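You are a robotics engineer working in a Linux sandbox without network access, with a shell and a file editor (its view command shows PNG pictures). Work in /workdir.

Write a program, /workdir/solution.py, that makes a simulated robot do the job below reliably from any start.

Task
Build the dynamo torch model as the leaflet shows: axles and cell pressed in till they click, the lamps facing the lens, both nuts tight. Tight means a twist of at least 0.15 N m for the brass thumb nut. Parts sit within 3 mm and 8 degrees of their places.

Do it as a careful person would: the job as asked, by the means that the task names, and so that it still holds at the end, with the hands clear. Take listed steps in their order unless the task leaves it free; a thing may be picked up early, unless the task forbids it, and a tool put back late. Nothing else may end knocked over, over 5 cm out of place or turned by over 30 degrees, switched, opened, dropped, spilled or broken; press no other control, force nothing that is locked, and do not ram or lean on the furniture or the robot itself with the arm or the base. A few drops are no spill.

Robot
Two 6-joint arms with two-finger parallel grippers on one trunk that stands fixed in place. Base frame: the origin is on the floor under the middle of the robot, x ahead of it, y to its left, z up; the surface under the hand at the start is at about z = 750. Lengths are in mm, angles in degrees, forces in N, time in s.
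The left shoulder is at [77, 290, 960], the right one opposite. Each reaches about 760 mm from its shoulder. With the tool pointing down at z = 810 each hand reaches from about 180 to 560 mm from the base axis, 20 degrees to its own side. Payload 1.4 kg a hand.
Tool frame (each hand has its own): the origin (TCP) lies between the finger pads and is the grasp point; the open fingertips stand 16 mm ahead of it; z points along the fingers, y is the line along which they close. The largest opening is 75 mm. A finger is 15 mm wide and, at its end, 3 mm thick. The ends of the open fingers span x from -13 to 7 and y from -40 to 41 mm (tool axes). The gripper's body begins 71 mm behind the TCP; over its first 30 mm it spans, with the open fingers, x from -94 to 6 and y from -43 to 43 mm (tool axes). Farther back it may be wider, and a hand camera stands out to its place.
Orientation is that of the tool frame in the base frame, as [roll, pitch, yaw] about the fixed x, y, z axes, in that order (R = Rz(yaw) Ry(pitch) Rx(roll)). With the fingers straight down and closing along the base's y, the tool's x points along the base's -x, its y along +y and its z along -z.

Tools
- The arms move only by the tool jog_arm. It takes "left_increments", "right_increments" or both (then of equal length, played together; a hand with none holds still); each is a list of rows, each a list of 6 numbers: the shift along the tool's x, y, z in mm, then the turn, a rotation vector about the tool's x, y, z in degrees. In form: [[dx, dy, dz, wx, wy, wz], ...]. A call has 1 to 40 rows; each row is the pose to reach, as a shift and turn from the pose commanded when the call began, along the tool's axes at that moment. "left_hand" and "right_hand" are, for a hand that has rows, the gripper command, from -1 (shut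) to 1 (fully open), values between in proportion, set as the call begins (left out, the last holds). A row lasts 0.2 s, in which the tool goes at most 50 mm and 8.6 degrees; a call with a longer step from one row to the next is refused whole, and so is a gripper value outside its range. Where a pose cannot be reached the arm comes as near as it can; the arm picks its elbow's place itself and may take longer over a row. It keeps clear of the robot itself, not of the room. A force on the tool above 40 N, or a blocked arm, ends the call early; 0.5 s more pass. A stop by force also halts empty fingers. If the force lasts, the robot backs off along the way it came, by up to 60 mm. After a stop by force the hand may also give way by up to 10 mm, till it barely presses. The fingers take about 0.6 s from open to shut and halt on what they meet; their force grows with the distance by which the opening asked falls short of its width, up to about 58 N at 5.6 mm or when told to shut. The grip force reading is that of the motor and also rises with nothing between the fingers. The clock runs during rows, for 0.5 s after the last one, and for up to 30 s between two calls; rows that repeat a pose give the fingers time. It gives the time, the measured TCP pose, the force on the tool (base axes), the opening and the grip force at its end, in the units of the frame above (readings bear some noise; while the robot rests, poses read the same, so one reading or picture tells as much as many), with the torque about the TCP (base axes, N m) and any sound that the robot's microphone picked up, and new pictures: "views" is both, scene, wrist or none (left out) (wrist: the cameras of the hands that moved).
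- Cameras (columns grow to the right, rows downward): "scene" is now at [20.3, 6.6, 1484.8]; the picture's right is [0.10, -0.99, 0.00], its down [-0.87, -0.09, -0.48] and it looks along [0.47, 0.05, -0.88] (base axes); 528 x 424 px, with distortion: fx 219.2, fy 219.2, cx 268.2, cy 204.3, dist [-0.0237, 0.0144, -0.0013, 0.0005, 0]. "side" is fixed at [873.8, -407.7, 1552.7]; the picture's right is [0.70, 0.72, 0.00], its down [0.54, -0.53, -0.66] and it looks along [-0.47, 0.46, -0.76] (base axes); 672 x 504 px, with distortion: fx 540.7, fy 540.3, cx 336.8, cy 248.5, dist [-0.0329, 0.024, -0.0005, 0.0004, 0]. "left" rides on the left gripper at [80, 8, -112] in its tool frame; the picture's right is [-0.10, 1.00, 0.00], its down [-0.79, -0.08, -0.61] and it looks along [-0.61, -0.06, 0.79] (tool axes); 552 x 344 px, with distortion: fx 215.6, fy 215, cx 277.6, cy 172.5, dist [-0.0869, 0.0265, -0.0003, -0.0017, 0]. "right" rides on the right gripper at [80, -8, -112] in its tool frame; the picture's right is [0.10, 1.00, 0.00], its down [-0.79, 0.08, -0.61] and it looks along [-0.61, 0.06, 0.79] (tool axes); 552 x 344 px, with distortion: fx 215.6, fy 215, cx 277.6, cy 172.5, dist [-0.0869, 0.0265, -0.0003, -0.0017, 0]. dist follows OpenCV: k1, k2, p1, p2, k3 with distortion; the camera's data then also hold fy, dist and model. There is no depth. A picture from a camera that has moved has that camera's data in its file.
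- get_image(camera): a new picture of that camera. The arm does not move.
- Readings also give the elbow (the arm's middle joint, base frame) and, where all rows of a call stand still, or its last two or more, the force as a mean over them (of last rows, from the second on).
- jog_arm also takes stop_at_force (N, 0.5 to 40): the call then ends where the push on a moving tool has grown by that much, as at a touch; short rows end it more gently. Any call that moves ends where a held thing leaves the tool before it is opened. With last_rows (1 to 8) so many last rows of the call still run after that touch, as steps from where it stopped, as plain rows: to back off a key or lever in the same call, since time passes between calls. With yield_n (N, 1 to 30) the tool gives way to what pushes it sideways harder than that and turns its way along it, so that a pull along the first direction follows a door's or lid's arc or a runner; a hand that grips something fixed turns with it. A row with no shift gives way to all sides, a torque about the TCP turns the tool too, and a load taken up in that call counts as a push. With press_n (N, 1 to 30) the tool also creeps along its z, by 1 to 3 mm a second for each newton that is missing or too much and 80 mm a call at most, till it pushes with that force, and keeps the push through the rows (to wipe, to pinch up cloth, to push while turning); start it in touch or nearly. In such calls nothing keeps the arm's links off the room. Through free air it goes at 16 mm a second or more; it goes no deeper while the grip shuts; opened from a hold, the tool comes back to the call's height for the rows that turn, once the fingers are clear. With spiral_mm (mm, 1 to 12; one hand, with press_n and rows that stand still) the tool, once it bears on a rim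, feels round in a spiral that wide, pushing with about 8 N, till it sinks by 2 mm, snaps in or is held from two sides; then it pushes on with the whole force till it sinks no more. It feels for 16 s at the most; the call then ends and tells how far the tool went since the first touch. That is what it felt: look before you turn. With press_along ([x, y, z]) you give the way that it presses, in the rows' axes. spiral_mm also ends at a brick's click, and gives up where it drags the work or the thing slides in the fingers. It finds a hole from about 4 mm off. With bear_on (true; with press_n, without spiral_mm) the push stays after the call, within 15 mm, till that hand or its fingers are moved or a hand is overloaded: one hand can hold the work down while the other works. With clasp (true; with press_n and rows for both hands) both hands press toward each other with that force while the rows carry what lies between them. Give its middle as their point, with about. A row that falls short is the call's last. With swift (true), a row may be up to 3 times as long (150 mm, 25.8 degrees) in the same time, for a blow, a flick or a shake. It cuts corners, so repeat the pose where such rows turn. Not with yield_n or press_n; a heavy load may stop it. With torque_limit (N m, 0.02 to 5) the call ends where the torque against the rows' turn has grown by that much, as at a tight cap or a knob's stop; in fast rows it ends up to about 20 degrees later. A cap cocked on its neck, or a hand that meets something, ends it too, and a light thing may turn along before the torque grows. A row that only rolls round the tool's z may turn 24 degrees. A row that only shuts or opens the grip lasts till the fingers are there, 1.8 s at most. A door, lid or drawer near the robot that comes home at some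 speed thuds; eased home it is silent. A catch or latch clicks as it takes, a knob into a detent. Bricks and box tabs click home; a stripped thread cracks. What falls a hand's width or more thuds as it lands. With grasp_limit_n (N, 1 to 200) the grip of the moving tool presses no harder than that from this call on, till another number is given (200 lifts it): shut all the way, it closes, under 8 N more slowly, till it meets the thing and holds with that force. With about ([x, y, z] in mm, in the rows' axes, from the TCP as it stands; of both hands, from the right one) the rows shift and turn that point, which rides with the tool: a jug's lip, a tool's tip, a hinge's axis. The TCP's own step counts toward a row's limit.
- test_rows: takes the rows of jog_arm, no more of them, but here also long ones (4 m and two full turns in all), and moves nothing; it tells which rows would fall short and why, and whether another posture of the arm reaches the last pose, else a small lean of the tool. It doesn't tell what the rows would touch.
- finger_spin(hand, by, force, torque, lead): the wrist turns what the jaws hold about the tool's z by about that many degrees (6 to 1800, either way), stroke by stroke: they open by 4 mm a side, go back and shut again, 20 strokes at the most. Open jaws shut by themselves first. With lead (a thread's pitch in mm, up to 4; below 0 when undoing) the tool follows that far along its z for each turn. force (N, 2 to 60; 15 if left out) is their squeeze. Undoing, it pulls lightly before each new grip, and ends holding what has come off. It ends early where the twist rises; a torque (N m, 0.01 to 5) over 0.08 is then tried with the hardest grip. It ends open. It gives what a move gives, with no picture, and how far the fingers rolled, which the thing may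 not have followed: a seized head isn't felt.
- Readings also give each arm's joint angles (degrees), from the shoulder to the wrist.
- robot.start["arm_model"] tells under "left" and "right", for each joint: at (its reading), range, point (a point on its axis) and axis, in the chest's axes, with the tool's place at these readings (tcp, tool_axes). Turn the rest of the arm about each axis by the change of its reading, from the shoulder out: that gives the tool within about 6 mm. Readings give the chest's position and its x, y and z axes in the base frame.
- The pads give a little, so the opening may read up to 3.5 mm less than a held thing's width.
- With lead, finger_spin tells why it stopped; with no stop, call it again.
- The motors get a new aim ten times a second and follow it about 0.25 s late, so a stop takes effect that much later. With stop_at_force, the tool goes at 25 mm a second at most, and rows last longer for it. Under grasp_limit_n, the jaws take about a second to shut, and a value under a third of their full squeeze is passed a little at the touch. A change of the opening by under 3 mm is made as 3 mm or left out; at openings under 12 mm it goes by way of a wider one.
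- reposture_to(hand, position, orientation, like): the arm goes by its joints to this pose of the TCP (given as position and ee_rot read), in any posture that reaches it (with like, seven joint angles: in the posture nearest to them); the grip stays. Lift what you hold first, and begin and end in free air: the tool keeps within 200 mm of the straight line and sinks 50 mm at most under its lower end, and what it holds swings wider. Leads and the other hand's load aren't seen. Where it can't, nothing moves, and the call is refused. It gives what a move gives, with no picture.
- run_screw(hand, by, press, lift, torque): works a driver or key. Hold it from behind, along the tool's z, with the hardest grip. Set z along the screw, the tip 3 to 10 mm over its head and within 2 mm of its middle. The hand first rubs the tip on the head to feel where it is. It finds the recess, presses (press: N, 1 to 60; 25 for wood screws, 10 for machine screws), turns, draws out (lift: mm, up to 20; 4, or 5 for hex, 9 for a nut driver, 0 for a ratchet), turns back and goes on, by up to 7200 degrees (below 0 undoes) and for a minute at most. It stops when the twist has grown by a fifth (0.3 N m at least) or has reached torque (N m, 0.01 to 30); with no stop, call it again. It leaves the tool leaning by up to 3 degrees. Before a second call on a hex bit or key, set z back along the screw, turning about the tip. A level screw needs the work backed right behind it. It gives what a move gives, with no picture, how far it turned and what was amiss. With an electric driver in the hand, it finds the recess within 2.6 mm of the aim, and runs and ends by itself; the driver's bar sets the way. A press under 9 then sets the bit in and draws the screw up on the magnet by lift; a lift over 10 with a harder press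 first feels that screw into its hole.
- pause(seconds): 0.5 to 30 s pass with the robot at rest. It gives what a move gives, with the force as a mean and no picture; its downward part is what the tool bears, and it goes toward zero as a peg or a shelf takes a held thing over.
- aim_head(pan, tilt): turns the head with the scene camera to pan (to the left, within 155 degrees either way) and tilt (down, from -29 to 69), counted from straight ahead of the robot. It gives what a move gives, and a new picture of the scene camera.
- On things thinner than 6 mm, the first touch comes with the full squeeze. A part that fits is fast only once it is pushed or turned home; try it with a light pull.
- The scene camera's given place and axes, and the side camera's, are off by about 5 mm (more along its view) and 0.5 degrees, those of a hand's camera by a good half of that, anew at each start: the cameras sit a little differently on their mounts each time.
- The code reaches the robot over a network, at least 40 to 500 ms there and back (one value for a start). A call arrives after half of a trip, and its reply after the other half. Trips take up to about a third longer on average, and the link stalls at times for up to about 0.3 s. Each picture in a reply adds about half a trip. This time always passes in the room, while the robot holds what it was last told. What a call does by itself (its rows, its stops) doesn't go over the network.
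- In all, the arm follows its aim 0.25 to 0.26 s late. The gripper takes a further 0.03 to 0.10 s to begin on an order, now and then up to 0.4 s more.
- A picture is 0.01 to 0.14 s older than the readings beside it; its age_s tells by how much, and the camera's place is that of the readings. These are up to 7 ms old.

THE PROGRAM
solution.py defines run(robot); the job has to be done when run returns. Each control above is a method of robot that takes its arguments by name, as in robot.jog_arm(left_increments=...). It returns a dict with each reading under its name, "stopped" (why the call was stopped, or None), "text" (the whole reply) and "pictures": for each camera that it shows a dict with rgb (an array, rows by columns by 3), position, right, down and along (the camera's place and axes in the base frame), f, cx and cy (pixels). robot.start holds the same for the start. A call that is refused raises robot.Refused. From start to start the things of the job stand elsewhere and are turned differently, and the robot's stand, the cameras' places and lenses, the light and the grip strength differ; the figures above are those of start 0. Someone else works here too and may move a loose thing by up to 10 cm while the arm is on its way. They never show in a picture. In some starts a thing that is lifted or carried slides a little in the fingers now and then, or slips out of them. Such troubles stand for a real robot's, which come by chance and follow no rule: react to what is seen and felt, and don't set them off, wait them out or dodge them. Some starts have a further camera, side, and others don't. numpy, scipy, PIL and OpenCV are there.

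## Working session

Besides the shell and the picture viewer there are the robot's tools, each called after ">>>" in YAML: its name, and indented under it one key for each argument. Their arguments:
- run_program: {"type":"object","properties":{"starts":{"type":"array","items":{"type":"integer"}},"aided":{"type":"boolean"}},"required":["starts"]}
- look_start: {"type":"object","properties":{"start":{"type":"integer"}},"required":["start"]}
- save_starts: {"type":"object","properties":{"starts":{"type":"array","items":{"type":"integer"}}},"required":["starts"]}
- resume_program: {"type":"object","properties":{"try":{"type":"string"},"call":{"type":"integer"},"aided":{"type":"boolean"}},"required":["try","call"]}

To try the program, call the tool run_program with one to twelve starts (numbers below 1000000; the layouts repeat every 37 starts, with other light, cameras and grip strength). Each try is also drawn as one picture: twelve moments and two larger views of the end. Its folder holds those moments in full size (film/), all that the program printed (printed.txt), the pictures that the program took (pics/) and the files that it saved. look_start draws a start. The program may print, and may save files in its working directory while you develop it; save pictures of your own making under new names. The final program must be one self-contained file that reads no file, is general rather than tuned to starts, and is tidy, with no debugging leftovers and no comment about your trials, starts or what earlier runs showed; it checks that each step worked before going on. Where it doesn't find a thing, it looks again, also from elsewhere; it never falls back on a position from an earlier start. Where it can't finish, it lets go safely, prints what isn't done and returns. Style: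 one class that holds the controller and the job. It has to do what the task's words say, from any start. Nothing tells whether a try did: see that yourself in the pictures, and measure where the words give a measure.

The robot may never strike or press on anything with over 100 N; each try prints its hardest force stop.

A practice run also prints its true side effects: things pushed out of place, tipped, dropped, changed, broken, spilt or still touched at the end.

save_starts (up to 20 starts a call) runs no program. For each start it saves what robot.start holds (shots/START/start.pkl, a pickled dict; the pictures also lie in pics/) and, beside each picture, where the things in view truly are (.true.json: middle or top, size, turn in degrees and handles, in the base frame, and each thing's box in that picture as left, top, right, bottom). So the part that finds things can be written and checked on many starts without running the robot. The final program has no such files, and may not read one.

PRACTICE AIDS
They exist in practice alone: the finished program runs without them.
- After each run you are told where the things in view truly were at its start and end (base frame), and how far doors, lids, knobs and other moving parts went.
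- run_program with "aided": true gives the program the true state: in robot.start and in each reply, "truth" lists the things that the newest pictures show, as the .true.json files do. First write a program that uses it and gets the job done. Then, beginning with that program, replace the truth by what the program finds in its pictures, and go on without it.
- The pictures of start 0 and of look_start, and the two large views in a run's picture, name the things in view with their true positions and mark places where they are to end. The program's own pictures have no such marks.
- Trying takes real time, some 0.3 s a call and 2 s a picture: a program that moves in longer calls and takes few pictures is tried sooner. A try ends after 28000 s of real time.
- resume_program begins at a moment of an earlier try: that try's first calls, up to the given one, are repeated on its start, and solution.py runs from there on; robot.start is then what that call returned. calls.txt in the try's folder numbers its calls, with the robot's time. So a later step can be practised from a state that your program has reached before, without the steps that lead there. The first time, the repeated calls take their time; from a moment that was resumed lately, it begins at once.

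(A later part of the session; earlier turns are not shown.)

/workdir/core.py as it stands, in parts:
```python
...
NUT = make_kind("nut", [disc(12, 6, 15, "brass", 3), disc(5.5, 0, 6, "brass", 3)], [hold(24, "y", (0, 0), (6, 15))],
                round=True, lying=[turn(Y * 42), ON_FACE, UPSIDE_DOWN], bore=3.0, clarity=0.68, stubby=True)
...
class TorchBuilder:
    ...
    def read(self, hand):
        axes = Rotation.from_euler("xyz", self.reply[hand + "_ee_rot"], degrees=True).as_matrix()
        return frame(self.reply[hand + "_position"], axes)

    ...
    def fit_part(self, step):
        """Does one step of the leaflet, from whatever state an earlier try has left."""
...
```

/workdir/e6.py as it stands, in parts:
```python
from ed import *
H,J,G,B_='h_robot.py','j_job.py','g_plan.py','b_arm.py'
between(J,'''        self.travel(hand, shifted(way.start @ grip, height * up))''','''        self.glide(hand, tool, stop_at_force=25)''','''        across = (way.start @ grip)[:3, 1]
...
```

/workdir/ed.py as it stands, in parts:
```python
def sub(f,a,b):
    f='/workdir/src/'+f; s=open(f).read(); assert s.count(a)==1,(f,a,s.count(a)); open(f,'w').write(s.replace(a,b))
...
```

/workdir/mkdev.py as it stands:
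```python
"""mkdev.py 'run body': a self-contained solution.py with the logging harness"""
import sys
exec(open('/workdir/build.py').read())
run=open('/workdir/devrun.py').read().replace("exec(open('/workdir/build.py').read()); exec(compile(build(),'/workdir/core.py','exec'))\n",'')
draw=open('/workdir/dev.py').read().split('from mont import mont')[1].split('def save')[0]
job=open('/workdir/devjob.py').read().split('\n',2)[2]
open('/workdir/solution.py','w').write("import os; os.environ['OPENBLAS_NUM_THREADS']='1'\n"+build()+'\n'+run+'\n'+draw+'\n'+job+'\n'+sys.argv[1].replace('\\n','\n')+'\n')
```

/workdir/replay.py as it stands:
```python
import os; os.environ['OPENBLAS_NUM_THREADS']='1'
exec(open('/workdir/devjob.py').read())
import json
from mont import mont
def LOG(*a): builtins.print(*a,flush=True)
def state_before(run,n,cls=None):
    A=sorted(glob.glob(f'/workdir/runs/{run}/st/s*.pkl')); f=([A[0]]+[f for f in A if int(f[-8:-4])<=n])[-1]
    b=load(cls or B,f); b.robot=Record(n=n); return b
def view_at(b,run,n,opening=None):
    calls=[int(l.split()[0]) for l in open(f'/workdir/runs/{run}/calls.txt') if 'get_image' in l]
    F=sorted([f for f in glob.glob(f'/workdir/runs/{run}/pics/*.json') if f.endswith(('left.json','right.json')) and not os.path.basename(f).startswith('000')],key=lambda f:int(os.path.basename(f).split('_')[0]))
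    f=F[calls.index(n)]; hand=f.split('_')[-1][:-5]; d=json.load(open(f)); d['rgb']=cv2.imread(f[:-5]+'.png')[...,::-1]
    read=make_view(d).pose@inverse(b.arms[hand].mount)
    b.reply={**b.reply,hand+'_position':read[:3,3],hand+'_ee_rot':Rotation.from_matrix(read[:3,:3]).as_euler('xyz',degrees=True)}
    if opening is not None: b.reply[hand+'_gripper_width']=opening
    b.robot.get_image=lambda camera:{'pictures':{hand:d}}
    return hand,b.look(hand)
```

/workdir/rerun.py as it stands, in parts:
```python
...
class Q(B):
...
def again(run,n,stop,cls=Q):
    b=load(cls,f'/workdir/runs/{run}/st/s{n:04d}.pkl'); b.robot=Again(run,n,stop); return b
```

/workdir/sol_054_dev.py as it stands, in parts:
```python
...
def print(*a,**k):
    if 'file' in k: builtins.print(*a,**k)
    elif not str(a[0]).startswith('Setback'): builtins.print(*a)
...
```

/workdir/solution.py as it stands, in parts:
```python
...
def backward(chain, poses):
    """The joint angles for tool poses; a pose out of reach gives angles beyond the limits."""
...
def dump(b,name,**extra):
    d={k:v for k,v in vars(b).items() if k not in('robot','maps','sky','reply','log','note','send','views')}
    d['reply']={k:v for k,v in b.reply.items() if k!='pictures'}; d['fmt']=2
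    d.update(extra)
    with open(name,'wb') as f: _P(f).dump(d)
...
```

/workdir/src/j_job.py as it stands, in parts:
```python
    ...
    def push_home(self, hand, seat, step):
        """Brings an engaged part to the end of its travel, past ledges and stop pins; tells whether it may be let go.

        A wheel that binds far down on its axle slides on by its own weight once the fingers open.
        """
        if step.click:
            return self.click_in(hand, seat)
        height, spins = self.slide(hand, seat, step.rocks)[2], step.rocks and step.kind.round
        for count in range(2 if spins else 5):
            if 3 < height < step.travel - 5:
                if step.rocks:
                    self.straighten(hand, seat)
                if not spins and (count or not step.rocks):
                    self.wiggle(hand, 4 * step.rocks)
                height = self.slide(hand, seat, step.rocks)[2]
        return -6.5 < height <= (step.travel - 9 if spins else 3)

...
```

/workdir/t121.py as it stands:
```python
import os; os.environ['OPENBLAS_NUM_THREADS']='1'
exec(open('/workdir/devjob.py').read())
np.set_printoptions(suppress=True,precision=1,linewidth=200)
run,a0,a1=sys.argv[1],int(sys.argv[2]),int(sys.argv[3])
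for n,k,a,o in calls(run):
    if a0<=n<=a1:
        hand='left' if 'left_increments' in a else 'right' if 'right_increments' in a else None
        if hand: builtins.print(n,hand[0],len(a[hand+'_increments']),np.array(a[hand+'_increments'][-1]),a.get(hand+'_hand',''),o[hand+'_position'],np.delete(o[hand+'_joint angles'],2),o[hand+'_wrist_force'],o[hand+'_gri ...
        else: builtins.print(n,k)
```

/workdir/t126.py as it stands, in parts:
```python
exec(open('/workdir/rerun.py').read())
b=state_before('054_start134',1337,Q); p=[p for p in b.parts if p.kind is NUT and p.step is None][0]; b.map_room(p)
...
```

View /workdir/v/m.png

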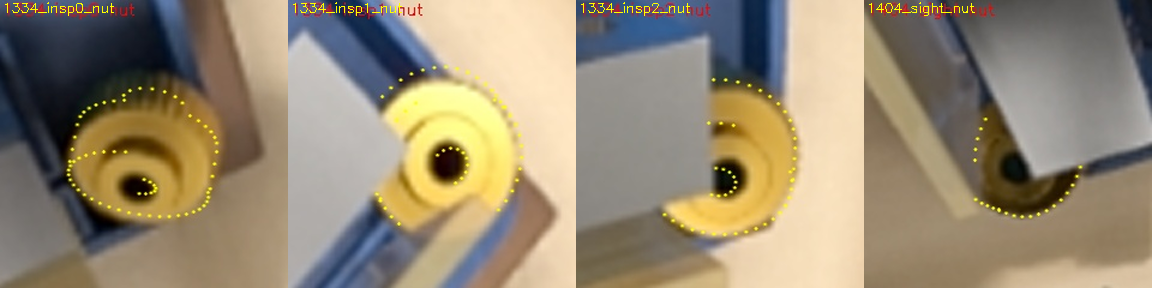

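```bash
cd /workdir && cat > t127.py <<'E'
import glob,re
for f in sorted(glob.glob('runs/04[7]_start*/log.txt')+glob.glob('runs/05[04]_start*/log.txt')):
    L=open(f).read().split('\n'); nut=False; pecks=[]; grip=''; sl=[]
    for i,l in enumerate(L):
        if ' STEP ' in l: nut=' nut ' in l; pecks=[]; sl=[]
        if not nut: continue
        if ' grip ' in l: grip=re.sub(r'\s+',' ',l.split('grip')[1])
        if 'peck' in l: pecks.append(re.sub(r'\s+',' ',l.split(' at ')[1].split('(')[0]))
        if l.startswith('    slid'): sl.append(re.findall(r'[-\d.]+',l)[2])
        if 'pressed' in l:
            v=[x for x in L[i:i+6] if 'verify' in x][:1]
            v=re.findall(r'[-\d.]+',v[0].split('verify')[1]) if v else ['?']*4
            print(f.split('/')[1][-7:],'n%d'%len(pecks),pecks[-1],'slid',sl,'verify',v[0],v[3],'|',grip[:4],grip.split('slid')[1][:40]); pecks=[]; sl=[]
E
python t127.py | cut -c1-150
```

```text
start38 n1 [-0. 0.4 -3.9 0.2]  slid ['-0.6'] verify 1.41 0.1 |  0.7  0.76 
start38 n1 [ 0.2 -0.2 -3.3 0.1]  slid ['-0.6'] verify 1.28 0.3 |  0.7  0.82 
start40 n1 [ 0.7 -0.4 -3.1 -0.1]  slid ['-0.4'] verify 1.28 0.3 |  0.7  0.77 
start40 n1 [-1.6 0.6 -6. 0.1]  slid ['0.2'] verify 0.71 -0.3 |  0.3  0.42 [ 0.1 0. -0.3 -0. -5.6 -0. ]
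start43 n1 [ 0.4 -0.1 -4.2 -0.1]  slid ['1.1'] verify 1.36 2.1 |  0.4  0.45 
start43 n1 [ 0.5 -0.5 -5.1 -0.1]  slid ['-0.1'] verify 1.37 0.3 |  0.8  0.88 
start46 n1 [-0.4 -0.9 -5.2 0.3]  slid ['1.2'] verify 0.39 2.1 |  0.4  0.58 [ 0.9 0.1 -0.3 0. 5.3 0. ]
start46 n2 [-0.4 -0.5 -6.1 0.2]  slid ['0.2'] verify 0.36 2. |  0.6  0.80 [ 2.3 0. -3.2 0. -0.6 0. ]
start48 n1 [-1.6 -0.4 -6.7 -0.4]  slid ['-1.'] verify 1.37 0.8 |  0.7  0.77 
start48 n1 [-0.8 -0. -3.1 -0.2]  slid ['0.2'] verify 1.24 0.8 |  0.7  0.80 
start49 n2 [-0.1 -0.9 -5.2 -0.4]  slid ['0.3'] verify 1.35 1.6 |  0.6  0.65 
start49 n1 [-0.4 0.2 -4.1 0.1]  slid ['0.9'] verify 0.85 -0.4 |  0.7  0.77 
start51 n1 [-0.4 -0. -3.4 0. ]  slid ['-0.'] verify 1.33 -0.1 |  0.7  0.80 [-0.7 -0.1 0.9 0. 3.2 -0. ]
start51 n2 [ 0.2 1.2 -4. 0.1]  slid ['0.5'] verify 1.16 0.1 |  0.6  0.67 
start53 n1 [-0.4 -1.3 -5.4 -0. ]  slid ['0.8'] verify 0.83 1.3 |  0.4  0.48 
start53 n1 [-0.1 -0.3 -3.1 -0. ]  slid ['0.4'] verify 1.29 0.9 |  0.7  0.77 
start56 n2 [-0.1 -0.4 -3.8 0.2]  slid ['0.3'] verify 1.25 1.7 |  0.8  0.92 
start56 n1 [-0.6 -0.6 -3.2 -0.2]  slid ['0.8'] verify 0.16 0.4 |  0.3  0.35 
start61 n1 [-0.5 0. -6.2 -0.1]  slid ['0.1'] verify 1.34 0.1 |  0.6  0.66 
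start61 n1 [ 1.4 -2. -3.6 -0.1]  slid ['-2.2'] verify 0.49 0.1 |  0.3  0.32 
start68 n1 [-0.5 -0.1 -5.5 0.2]  slid ['0.5'] verify 1.23 -1. |  0.6  0.72 [-0.9 0.3 1. -0. 3.9 0. ]
start68 n1 [-0.4 -0.1 -3.1 0.1]  slid ['-0.4'] verify 1.26 0.1 |  0.5  0.59 [ 0.7 0.1 -1.7 0. 3.3 -0. ]
start69 n1 [ 0.7 -0.9 -4.8 0. ]  slid ['-1.6'] verify 0.56 2.4 |  0.7  0.92 [ 0.9 -0.2 -1.4 0. 3. -0. ]
start69 n5 [ 0.7 -1. -3. 0. ]  slid ['0.6'] verify 1.29 1.7 |  0.7  0.80 
tart100 n1 [-0.4 0.3 -3.9 0.1]  slid ['0.6'] verify 0.65 0.8 |  0.5  0.51 
tart100 n1 [ 0.4 0.3 -5.7 -0.1]  slid ['0.5'] verify 0.83 0.3 |  0.6  0.71 
tart101 n1 [-0.4 -0.4 -3.3 -0.2]  slid ['0.'] verify 0.74 0.3 |  0.4  0.49 
tart101 n4 [-0.8 -0.6 -5.1 -0.1]  slid ['0.9'] verify 0.80 1.5 |  0.8  0.81 
tart102 n1 [-1. 1. -6.4 -0.3]  slid ['-0.5'] verify 0.16 6.3 |  0.3  0.49 [-1.1 0. -0.4 0. 7.9 0. ]
tart102 n2 [ 0. -0.5 -5.4 0.3]  slid ['0.7'] verify 1.21 1.2 |  0.5  0.66 
tart104 n2 [ 1.3 0.2 -3.8 -0. ]  slid ['3.3', '1.2'] verify 1.12 3. |  0.7  0.74 
tart104 n1 [-0.1 0.1 -6.5 0.1]  slid ['-0.2'] verify 1.17 1. |  0.5  0.63 [-0.7 0.2 0.2 -0. -4.4 0. ]
tart107 n1 [-0.5 -1.2 -4.4 -0.1]  slid ['0.'] verify 0.70 1. |  0.4  0.46 
tart107 n2 [ 0.9 -0.2 -4.8 0. ]  slid ['0.2'] verify 1.24 1.7 |  0.7  0.79 
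tart108 n3 [ 1.3 -1.3 -4.8 -0.3]  slid ['1.2'] verify 1.02 3.4 |  0.7  0.79 
tart108 n1 [-0.3 -0.2 -4.7 0.1]  slid ['0.5'] verify 1.04 1.5 |  0.8  0.84 
tart109 n1 [-0. -0.3 -4.1 0.3]  slid ['0.7'] verify 0.84 0.7 |  0.4  0.50 
tart109 n1 [-0.9 0.3 -5.9 -0.2]  slid ['-1.6'] verify 1.16 -0.6 |  0.5  0.65 [-1.7 -0.2 -0.9 0. -3.5 0. ]
start89 n1 [-0.1 -0.8 -3.6 -0.1]  slid ['-2.8'] verify 1.21 2.1 |  0.6  0.72 [ 1.3 -0.4 -3.3 -0. -1.4 -0. ]
start89 n2 [-0.6 0. -4.4 -0. ]  slid ['1.3'] verify 0.72 -0. |  0.4  0.50 [-0.5 0. 0.8 -0. -4. 0. ]
start92 n1 [-0.6 -0.3 -5.8 0.1]  slid ['0.1'] verify 1.19 -0.4 |  0.4  0.52 
start92 n2 [ 1. 0.6 -3.5 0. ]  slid ['0.2'] verify 1.30 0.6 |  0.5  0.60 
start94 n1 [-0.3 -0.2 -5.7 0.2]  slid ['0.1'] verify 1.35 -0. |  0.5  0.61 
start94 n2 [-1.5 -1.5 -5.2 -0.1]  slid ['0.7'] verify 1.19 0. |  0.7  0.72 
start95 n2 [-0.6 -0.3 -5.4 0.1]  slid ['-0.2'] verify 0.97 0.3 |  0.5  0.55 
start95 n1 [-0.8 0.1 -5.1 0.1]  slid ['0.'] verify 0.91 -0. |  0.7  0.73 
start99 n1 [-0.7 -0.6 -3.2 -0.1]  slid ['-0.3'] verify 0.66 0.4 |  0.4  0.47 
start99 n1 [ 0.7 -1.6 -7.1 0.1]  slid ['-0.9'] verify 1.24 1.3 |  0.8  0.81 
tart111 n1 [-0.5 -0.2 -4.3 0.1]  slid ['-1.'] verify 1.32 0. |  0.6  0.65 
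tart111 n1 [-0.4 0.7 -3.2 0.1]  slid ['-0.4'] verify 1.26 0.4 |  0.8  0.84 
tart116 n1 [ 0.3 0.1 -3.9 0.2]  slid ['0.6'] verify 1.19 0.6 |  0.7  0.76 
tart116 n3 [-1.1 -0.5 -5.4 0.1]  slid ['0.9'] verify 0.24 -3.7 |  0.5  0.60 
tart118 n1 [ 0.1 0.3 -4.4 -0. ]  slid ['-1.7'] verify 0.90 7. |  0.5  0.63 [ 1.7 0.1 -1.3 0. 4.6 0. ]
tart118 n1 [-0.2 -0.5 -5.3 0. ]  slid ['0.3'] verify 0.77 0.6 |  0.7  0.81 
tart119 n2 [ 0.9 0.1 -5.4 -0.1]  slid ['0.7'] verify 1.06 0.3 |  0.6  0.70 
tart119 n1 [ 0.4 0.1 -5.2 -0. ]  slid ['-0.6'] verify 1.17 2.5 |  0.8  0.85 
tart121 n1 [ 0.1 -0.1 -6. 0.1]  slid ['-0.1'] verify 1.11 -0.2 |  0.8  0.91 
tart121 n1 [-0.8 0. -5.6 0.2]  slid ['0.5'] verify 1.35 0.3 |  0.7  0.81 
tart124 n6 [-0.6 0.4 -5.6 -0. ]  slid ['0.9'] verify 0.60 0.3 |  0.4  0.45 
tart128 n1 [ 0.3 -1.5 -7.3 -0. ]  slid ['-1.3'] verify 0.95 2.4 |  0.8  0.93 [ 0.5 0.3 -1.2 0. 3.1 0. ]
tart128 n1 [ 0.1 -1.2 -5.6 -0.4]  slid ['0.3'] verify 0.79 -0.3 |  0.5  0.56 
tart133 n1 [ 0.3 -0.2 -5.3 0.1]  slid ['0.3'] verify 0.60 0.3 |  0.4  0.43 
tart133 n1 [ 0.8 -0. -6. -0. ]  slid ['-0.9'] verify 1.22 1.4 |  0.8  0.81 
tart134 n1 [ 0. -0.3 -5.5 -0.2]  slid ['-0.2'] verify 1.24 -0.4 |  0.7  0.74 
tart134 n1 [-2.3 1.4 -4.4 -0.1]  slid ['1.9'] verify 0.17 4.5 |  0.6  0.79 [ 0.8 -0.4 -3.1 -0. -2.2 -0. ]
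tart134 n1 [-0. -0.3 -3.6 -0. ]  slid ['-0.7'] verify 1.12 0.7 |  0.8  0.88 [-0.6 -0.2 -3.4 -0. 2.1 0. ]
tart140 n2 [ 0.6 -0.4 -4.4 0. ]  slid ['0.5'] verify 0.93 0.5 |  0.4  0.48 
tart140 n1 [ 0.4 -0.3 -4.2 -0.2]  slid ['0.4'] verify 0.84 1.4 |  0.5  0.64 [-0.8 -0.4 2.1 0. -4.7 -0. ]
tart147 n4 [ 0.6 -1.7 -3.7 -0.1]  slid ['0.7'] verify 1.19 0.3 |  0.6  0.75 
tart147 n2 [-0.1 1. -3.6 -0.3]  slid ['0.8'] verify 1.37 1.2 |  0.7  0.78 
```

```bash
cd /workdir && cat > e7.py <<'E'
from ed import *
J='j_job.py'
sub(J,'''        return -6.5 < height <= (step.travel - 9 if spins else 3)''','''        return -6.5 < height <= (step.travel - 9 if spins else 1.6 if step.kind is NUT else 3)''')
E
python e7.py; cat o1.txt o2.txt | wc -l; grep -h " X\|Error" o1.txt o2.txt | cut -c1-300; cat > t128.py <<'E'
exec(open('/workdir/rerun.py').read())
run='054_start111'
S=[int(f[-8:-4]) for f in sorted(glob.glob(f'runs/{run}/st/s*.pkl'))]
b=again(run,S[0],S[4])
try:
    for step in b.steps: Q.fit_part(b,step)
except (KeyboardInterrupt,AssertionError) as e: print('end',repr(e))
E
python t128.py 2>&1 | tail -22 | cut -c1-170; python mkdev.py 'CAP=40\ndef run(robot):\n    b=resume(robot,"054_start140/st/s0571.pkl"); tolerant(b,tries=12,skip=range(6,19))'
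```

```text
33
047_start38 missing []:  | black pinion l5.4(0>0) l2.9(38>52) l6.5(0>0) | cell r5.2(0>0) l5.2(7>8) l2.8(38>52) l5.8(0>0) | reflector r5.1(7>8) l3.0(45>45) l6.4(0>0) | nut l5.4(8>8) l5.7(0>0) | nut X X r6.4(15>15) r6.7(0>0) 37s
054_start147 missing []:  | switch l5.8(3>30) l5.8(0>0) | cell l2.0(45>45) l5.8(0>0) | nut r5.5(10>8) l4.2(23>22) | nut X X r5.4(7>7) r6.2(0>0) r1.0(38>52) r4.7(21>15) r3.1(52>38) r5.9(15>15) 53s
050_start104 missing []:  | coil X l3.6(30>30) l5.5(0>0) | switch l6.3(6>0) l3.0(53>38) l5.8(0>0) | nut r5.5(4>15) l5.7(0>0) | nut l4.2(11>30) l5.7(0>0) 18s
00:44 #143 t291 cpu1 STEP 0 axle try 0
#143 PLAN axle right RELAY1 (direct 2.4) merit 5.7 w8 pitch 15 -> 15 tcp [ 2.  0. 41.] from [ 590. -236.  760.] to [345.  68. 760.] cpu 6.2
   differs at 145 29 [51.187, -111.118, -6.051, -14.713, 12.289, -152.975] 7 [41.335, -108.138, -9.715, 0.125, 40.147, -18.078]
   #146 sight m0.89 [ 2.1  0.6 -0.   0.   0.  -0. ] []
   differs at 147 20 [-152.74, 3.179, -25.208, -34.928, 8.217, -132.497] 3 [-4.7, -1.458, 12.193, -0.049, 0.035, -0.14]
   differs at 148 20 [-53.881, -78.084, -145.003, 35.764, -18.862, -137.761] 4 [-8.275, 1.542, 24.896, -0.148, 0.033, -0.14]
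   differs at 149 20 [-40.995, -56.012, -175.339, -28.544, 33.872, -145.925] 1 [0.0, 0.0, 0.0, 0.0, 0.0, 0.0]
   differs at 150 20 [-110.93, -42.632, -210.571, 39.181, 29.069, -144.828] 4 [7.825, -0.862, -23.724, -0.001, 0.001, 0.0]
   differs at 151 20 [-79.019, -53.608, -191.06, 10.494, 43.159, -146.557] 28 [-363.631, 73.628, -116.437, -44.922, -1.112, 158.496]
end AssertionError((152, 'jog_arm', 'get_image'))
```

>>> resume_program:
  try: "054_start140"
  call: 571
  aided: true

```text
start 140: the program ran to its end; ended at 1305 s after 113 calls; force stops 0; side effects: none; picture: runs/055_start140/film.png
truly, at the start (base frame, mm): torch model case middle [355.0, 145.0, 805.0], turned -90.0 degrees; toothed lever middle [260.0, 412.0, 765.0], turned -164.0 degrees; black pinion middle [390.0, 538.0, 761.0], turned 176.0 degrees; copper coil middle [392.0, 360.0, 766.0], turned -90.0 degrees; model flywheel middle [540.0, 388.0, 764.0], turned -148.0 degrees; short white pinion middle [219.0, 138.0, 767.0], turned 155.0 degrees; yellow gear middle [431.0, 450.0, 769.0], turned -171.0 degrees; red switch block middle [237.0, 26.0, 770.0], turned -34.0 degrees; lamp board middle [245.0, -66.0, 780.0], turned 71.0 degrees; model reflector middle [405.0, -147.0, 778.0], turned -140.0 degrees; model lens middle [337.0, -195.0, 780.0], turned -90.0 degrees; spacer sleeve middle [422.0, -70.0, 784.0], turned -90.0 degrees; spacer sleeve middle [474.0, -260.0, 757.0], turned 175.0 degrees; clear cover middle [492.0, 145.0, 776.0], turned -90.0 degrees; steel axle middle [487.0, -70.0, 787.0], turned -90.0 degrees; steel axle middle [487.0, -125.0, 787.0], turned -90.0 degrees
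truly, at the end (base frame, mm): torch model case middle [355.0, 145.0, 805.0], turned -90.0 degrees; toothed lever middle [330.0, 183.0, 791.0], turned -90.0 degrees; black pinion middle [372.0, 215.0, 798.0], turned 113.0 degrees; copper coil middle [386.0, 163.0, 792.0], turned 151.0 degrees; model flywheel middle [540.0, 388.0, 764.0], turned -148.0 degrees; short white pinion middle [219.0, 138.0, 767.0], turned 155.0 degrees; yellow gear middle [431.0, 450.0, 769.0], turned -171.0 degrees; red switch block middle [237.0, 26.0, 770.0], turned -34.0 degrees; lamp board middle [245.0, -66.0, 780.0], turned 71.0 degrees; model reflector middle [405.0, -147.0, 778.0], turned -140.0 degrees; model lens middle [337.0, -195.0, 780.0], turned -90.0 degrees; spacer sleeve middle [422.0, -70.0, 784.0], turned -90.0 degrees; spacer sleeve middle [474.0, -260.0, 757.0], turned 175.0 degrees; clear cover middle [492.0, 145.0, 776.0], turned -90.0 degrees; steel axle middle [331.0, 130.0, 805.0], turned -102.0 degrees; steel axle middle [386.0, 163.0, 805.0], turned -60.0 degrees
undone [6, 7, 8, 9, 10, 11, 12, 13, 14, 15, 16, 17, 18]
```

```bash
cd /workdir && pgrep -f t62.py; rm -rf src_056 && cp -r src src_056 && python mkdev.py 'CAP=135\ndef run(robot):\n    tolerant(B(Counting(robot)),tries=14)' && cp solution.py sol_056_dev.py
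```

```text
(no output)
```

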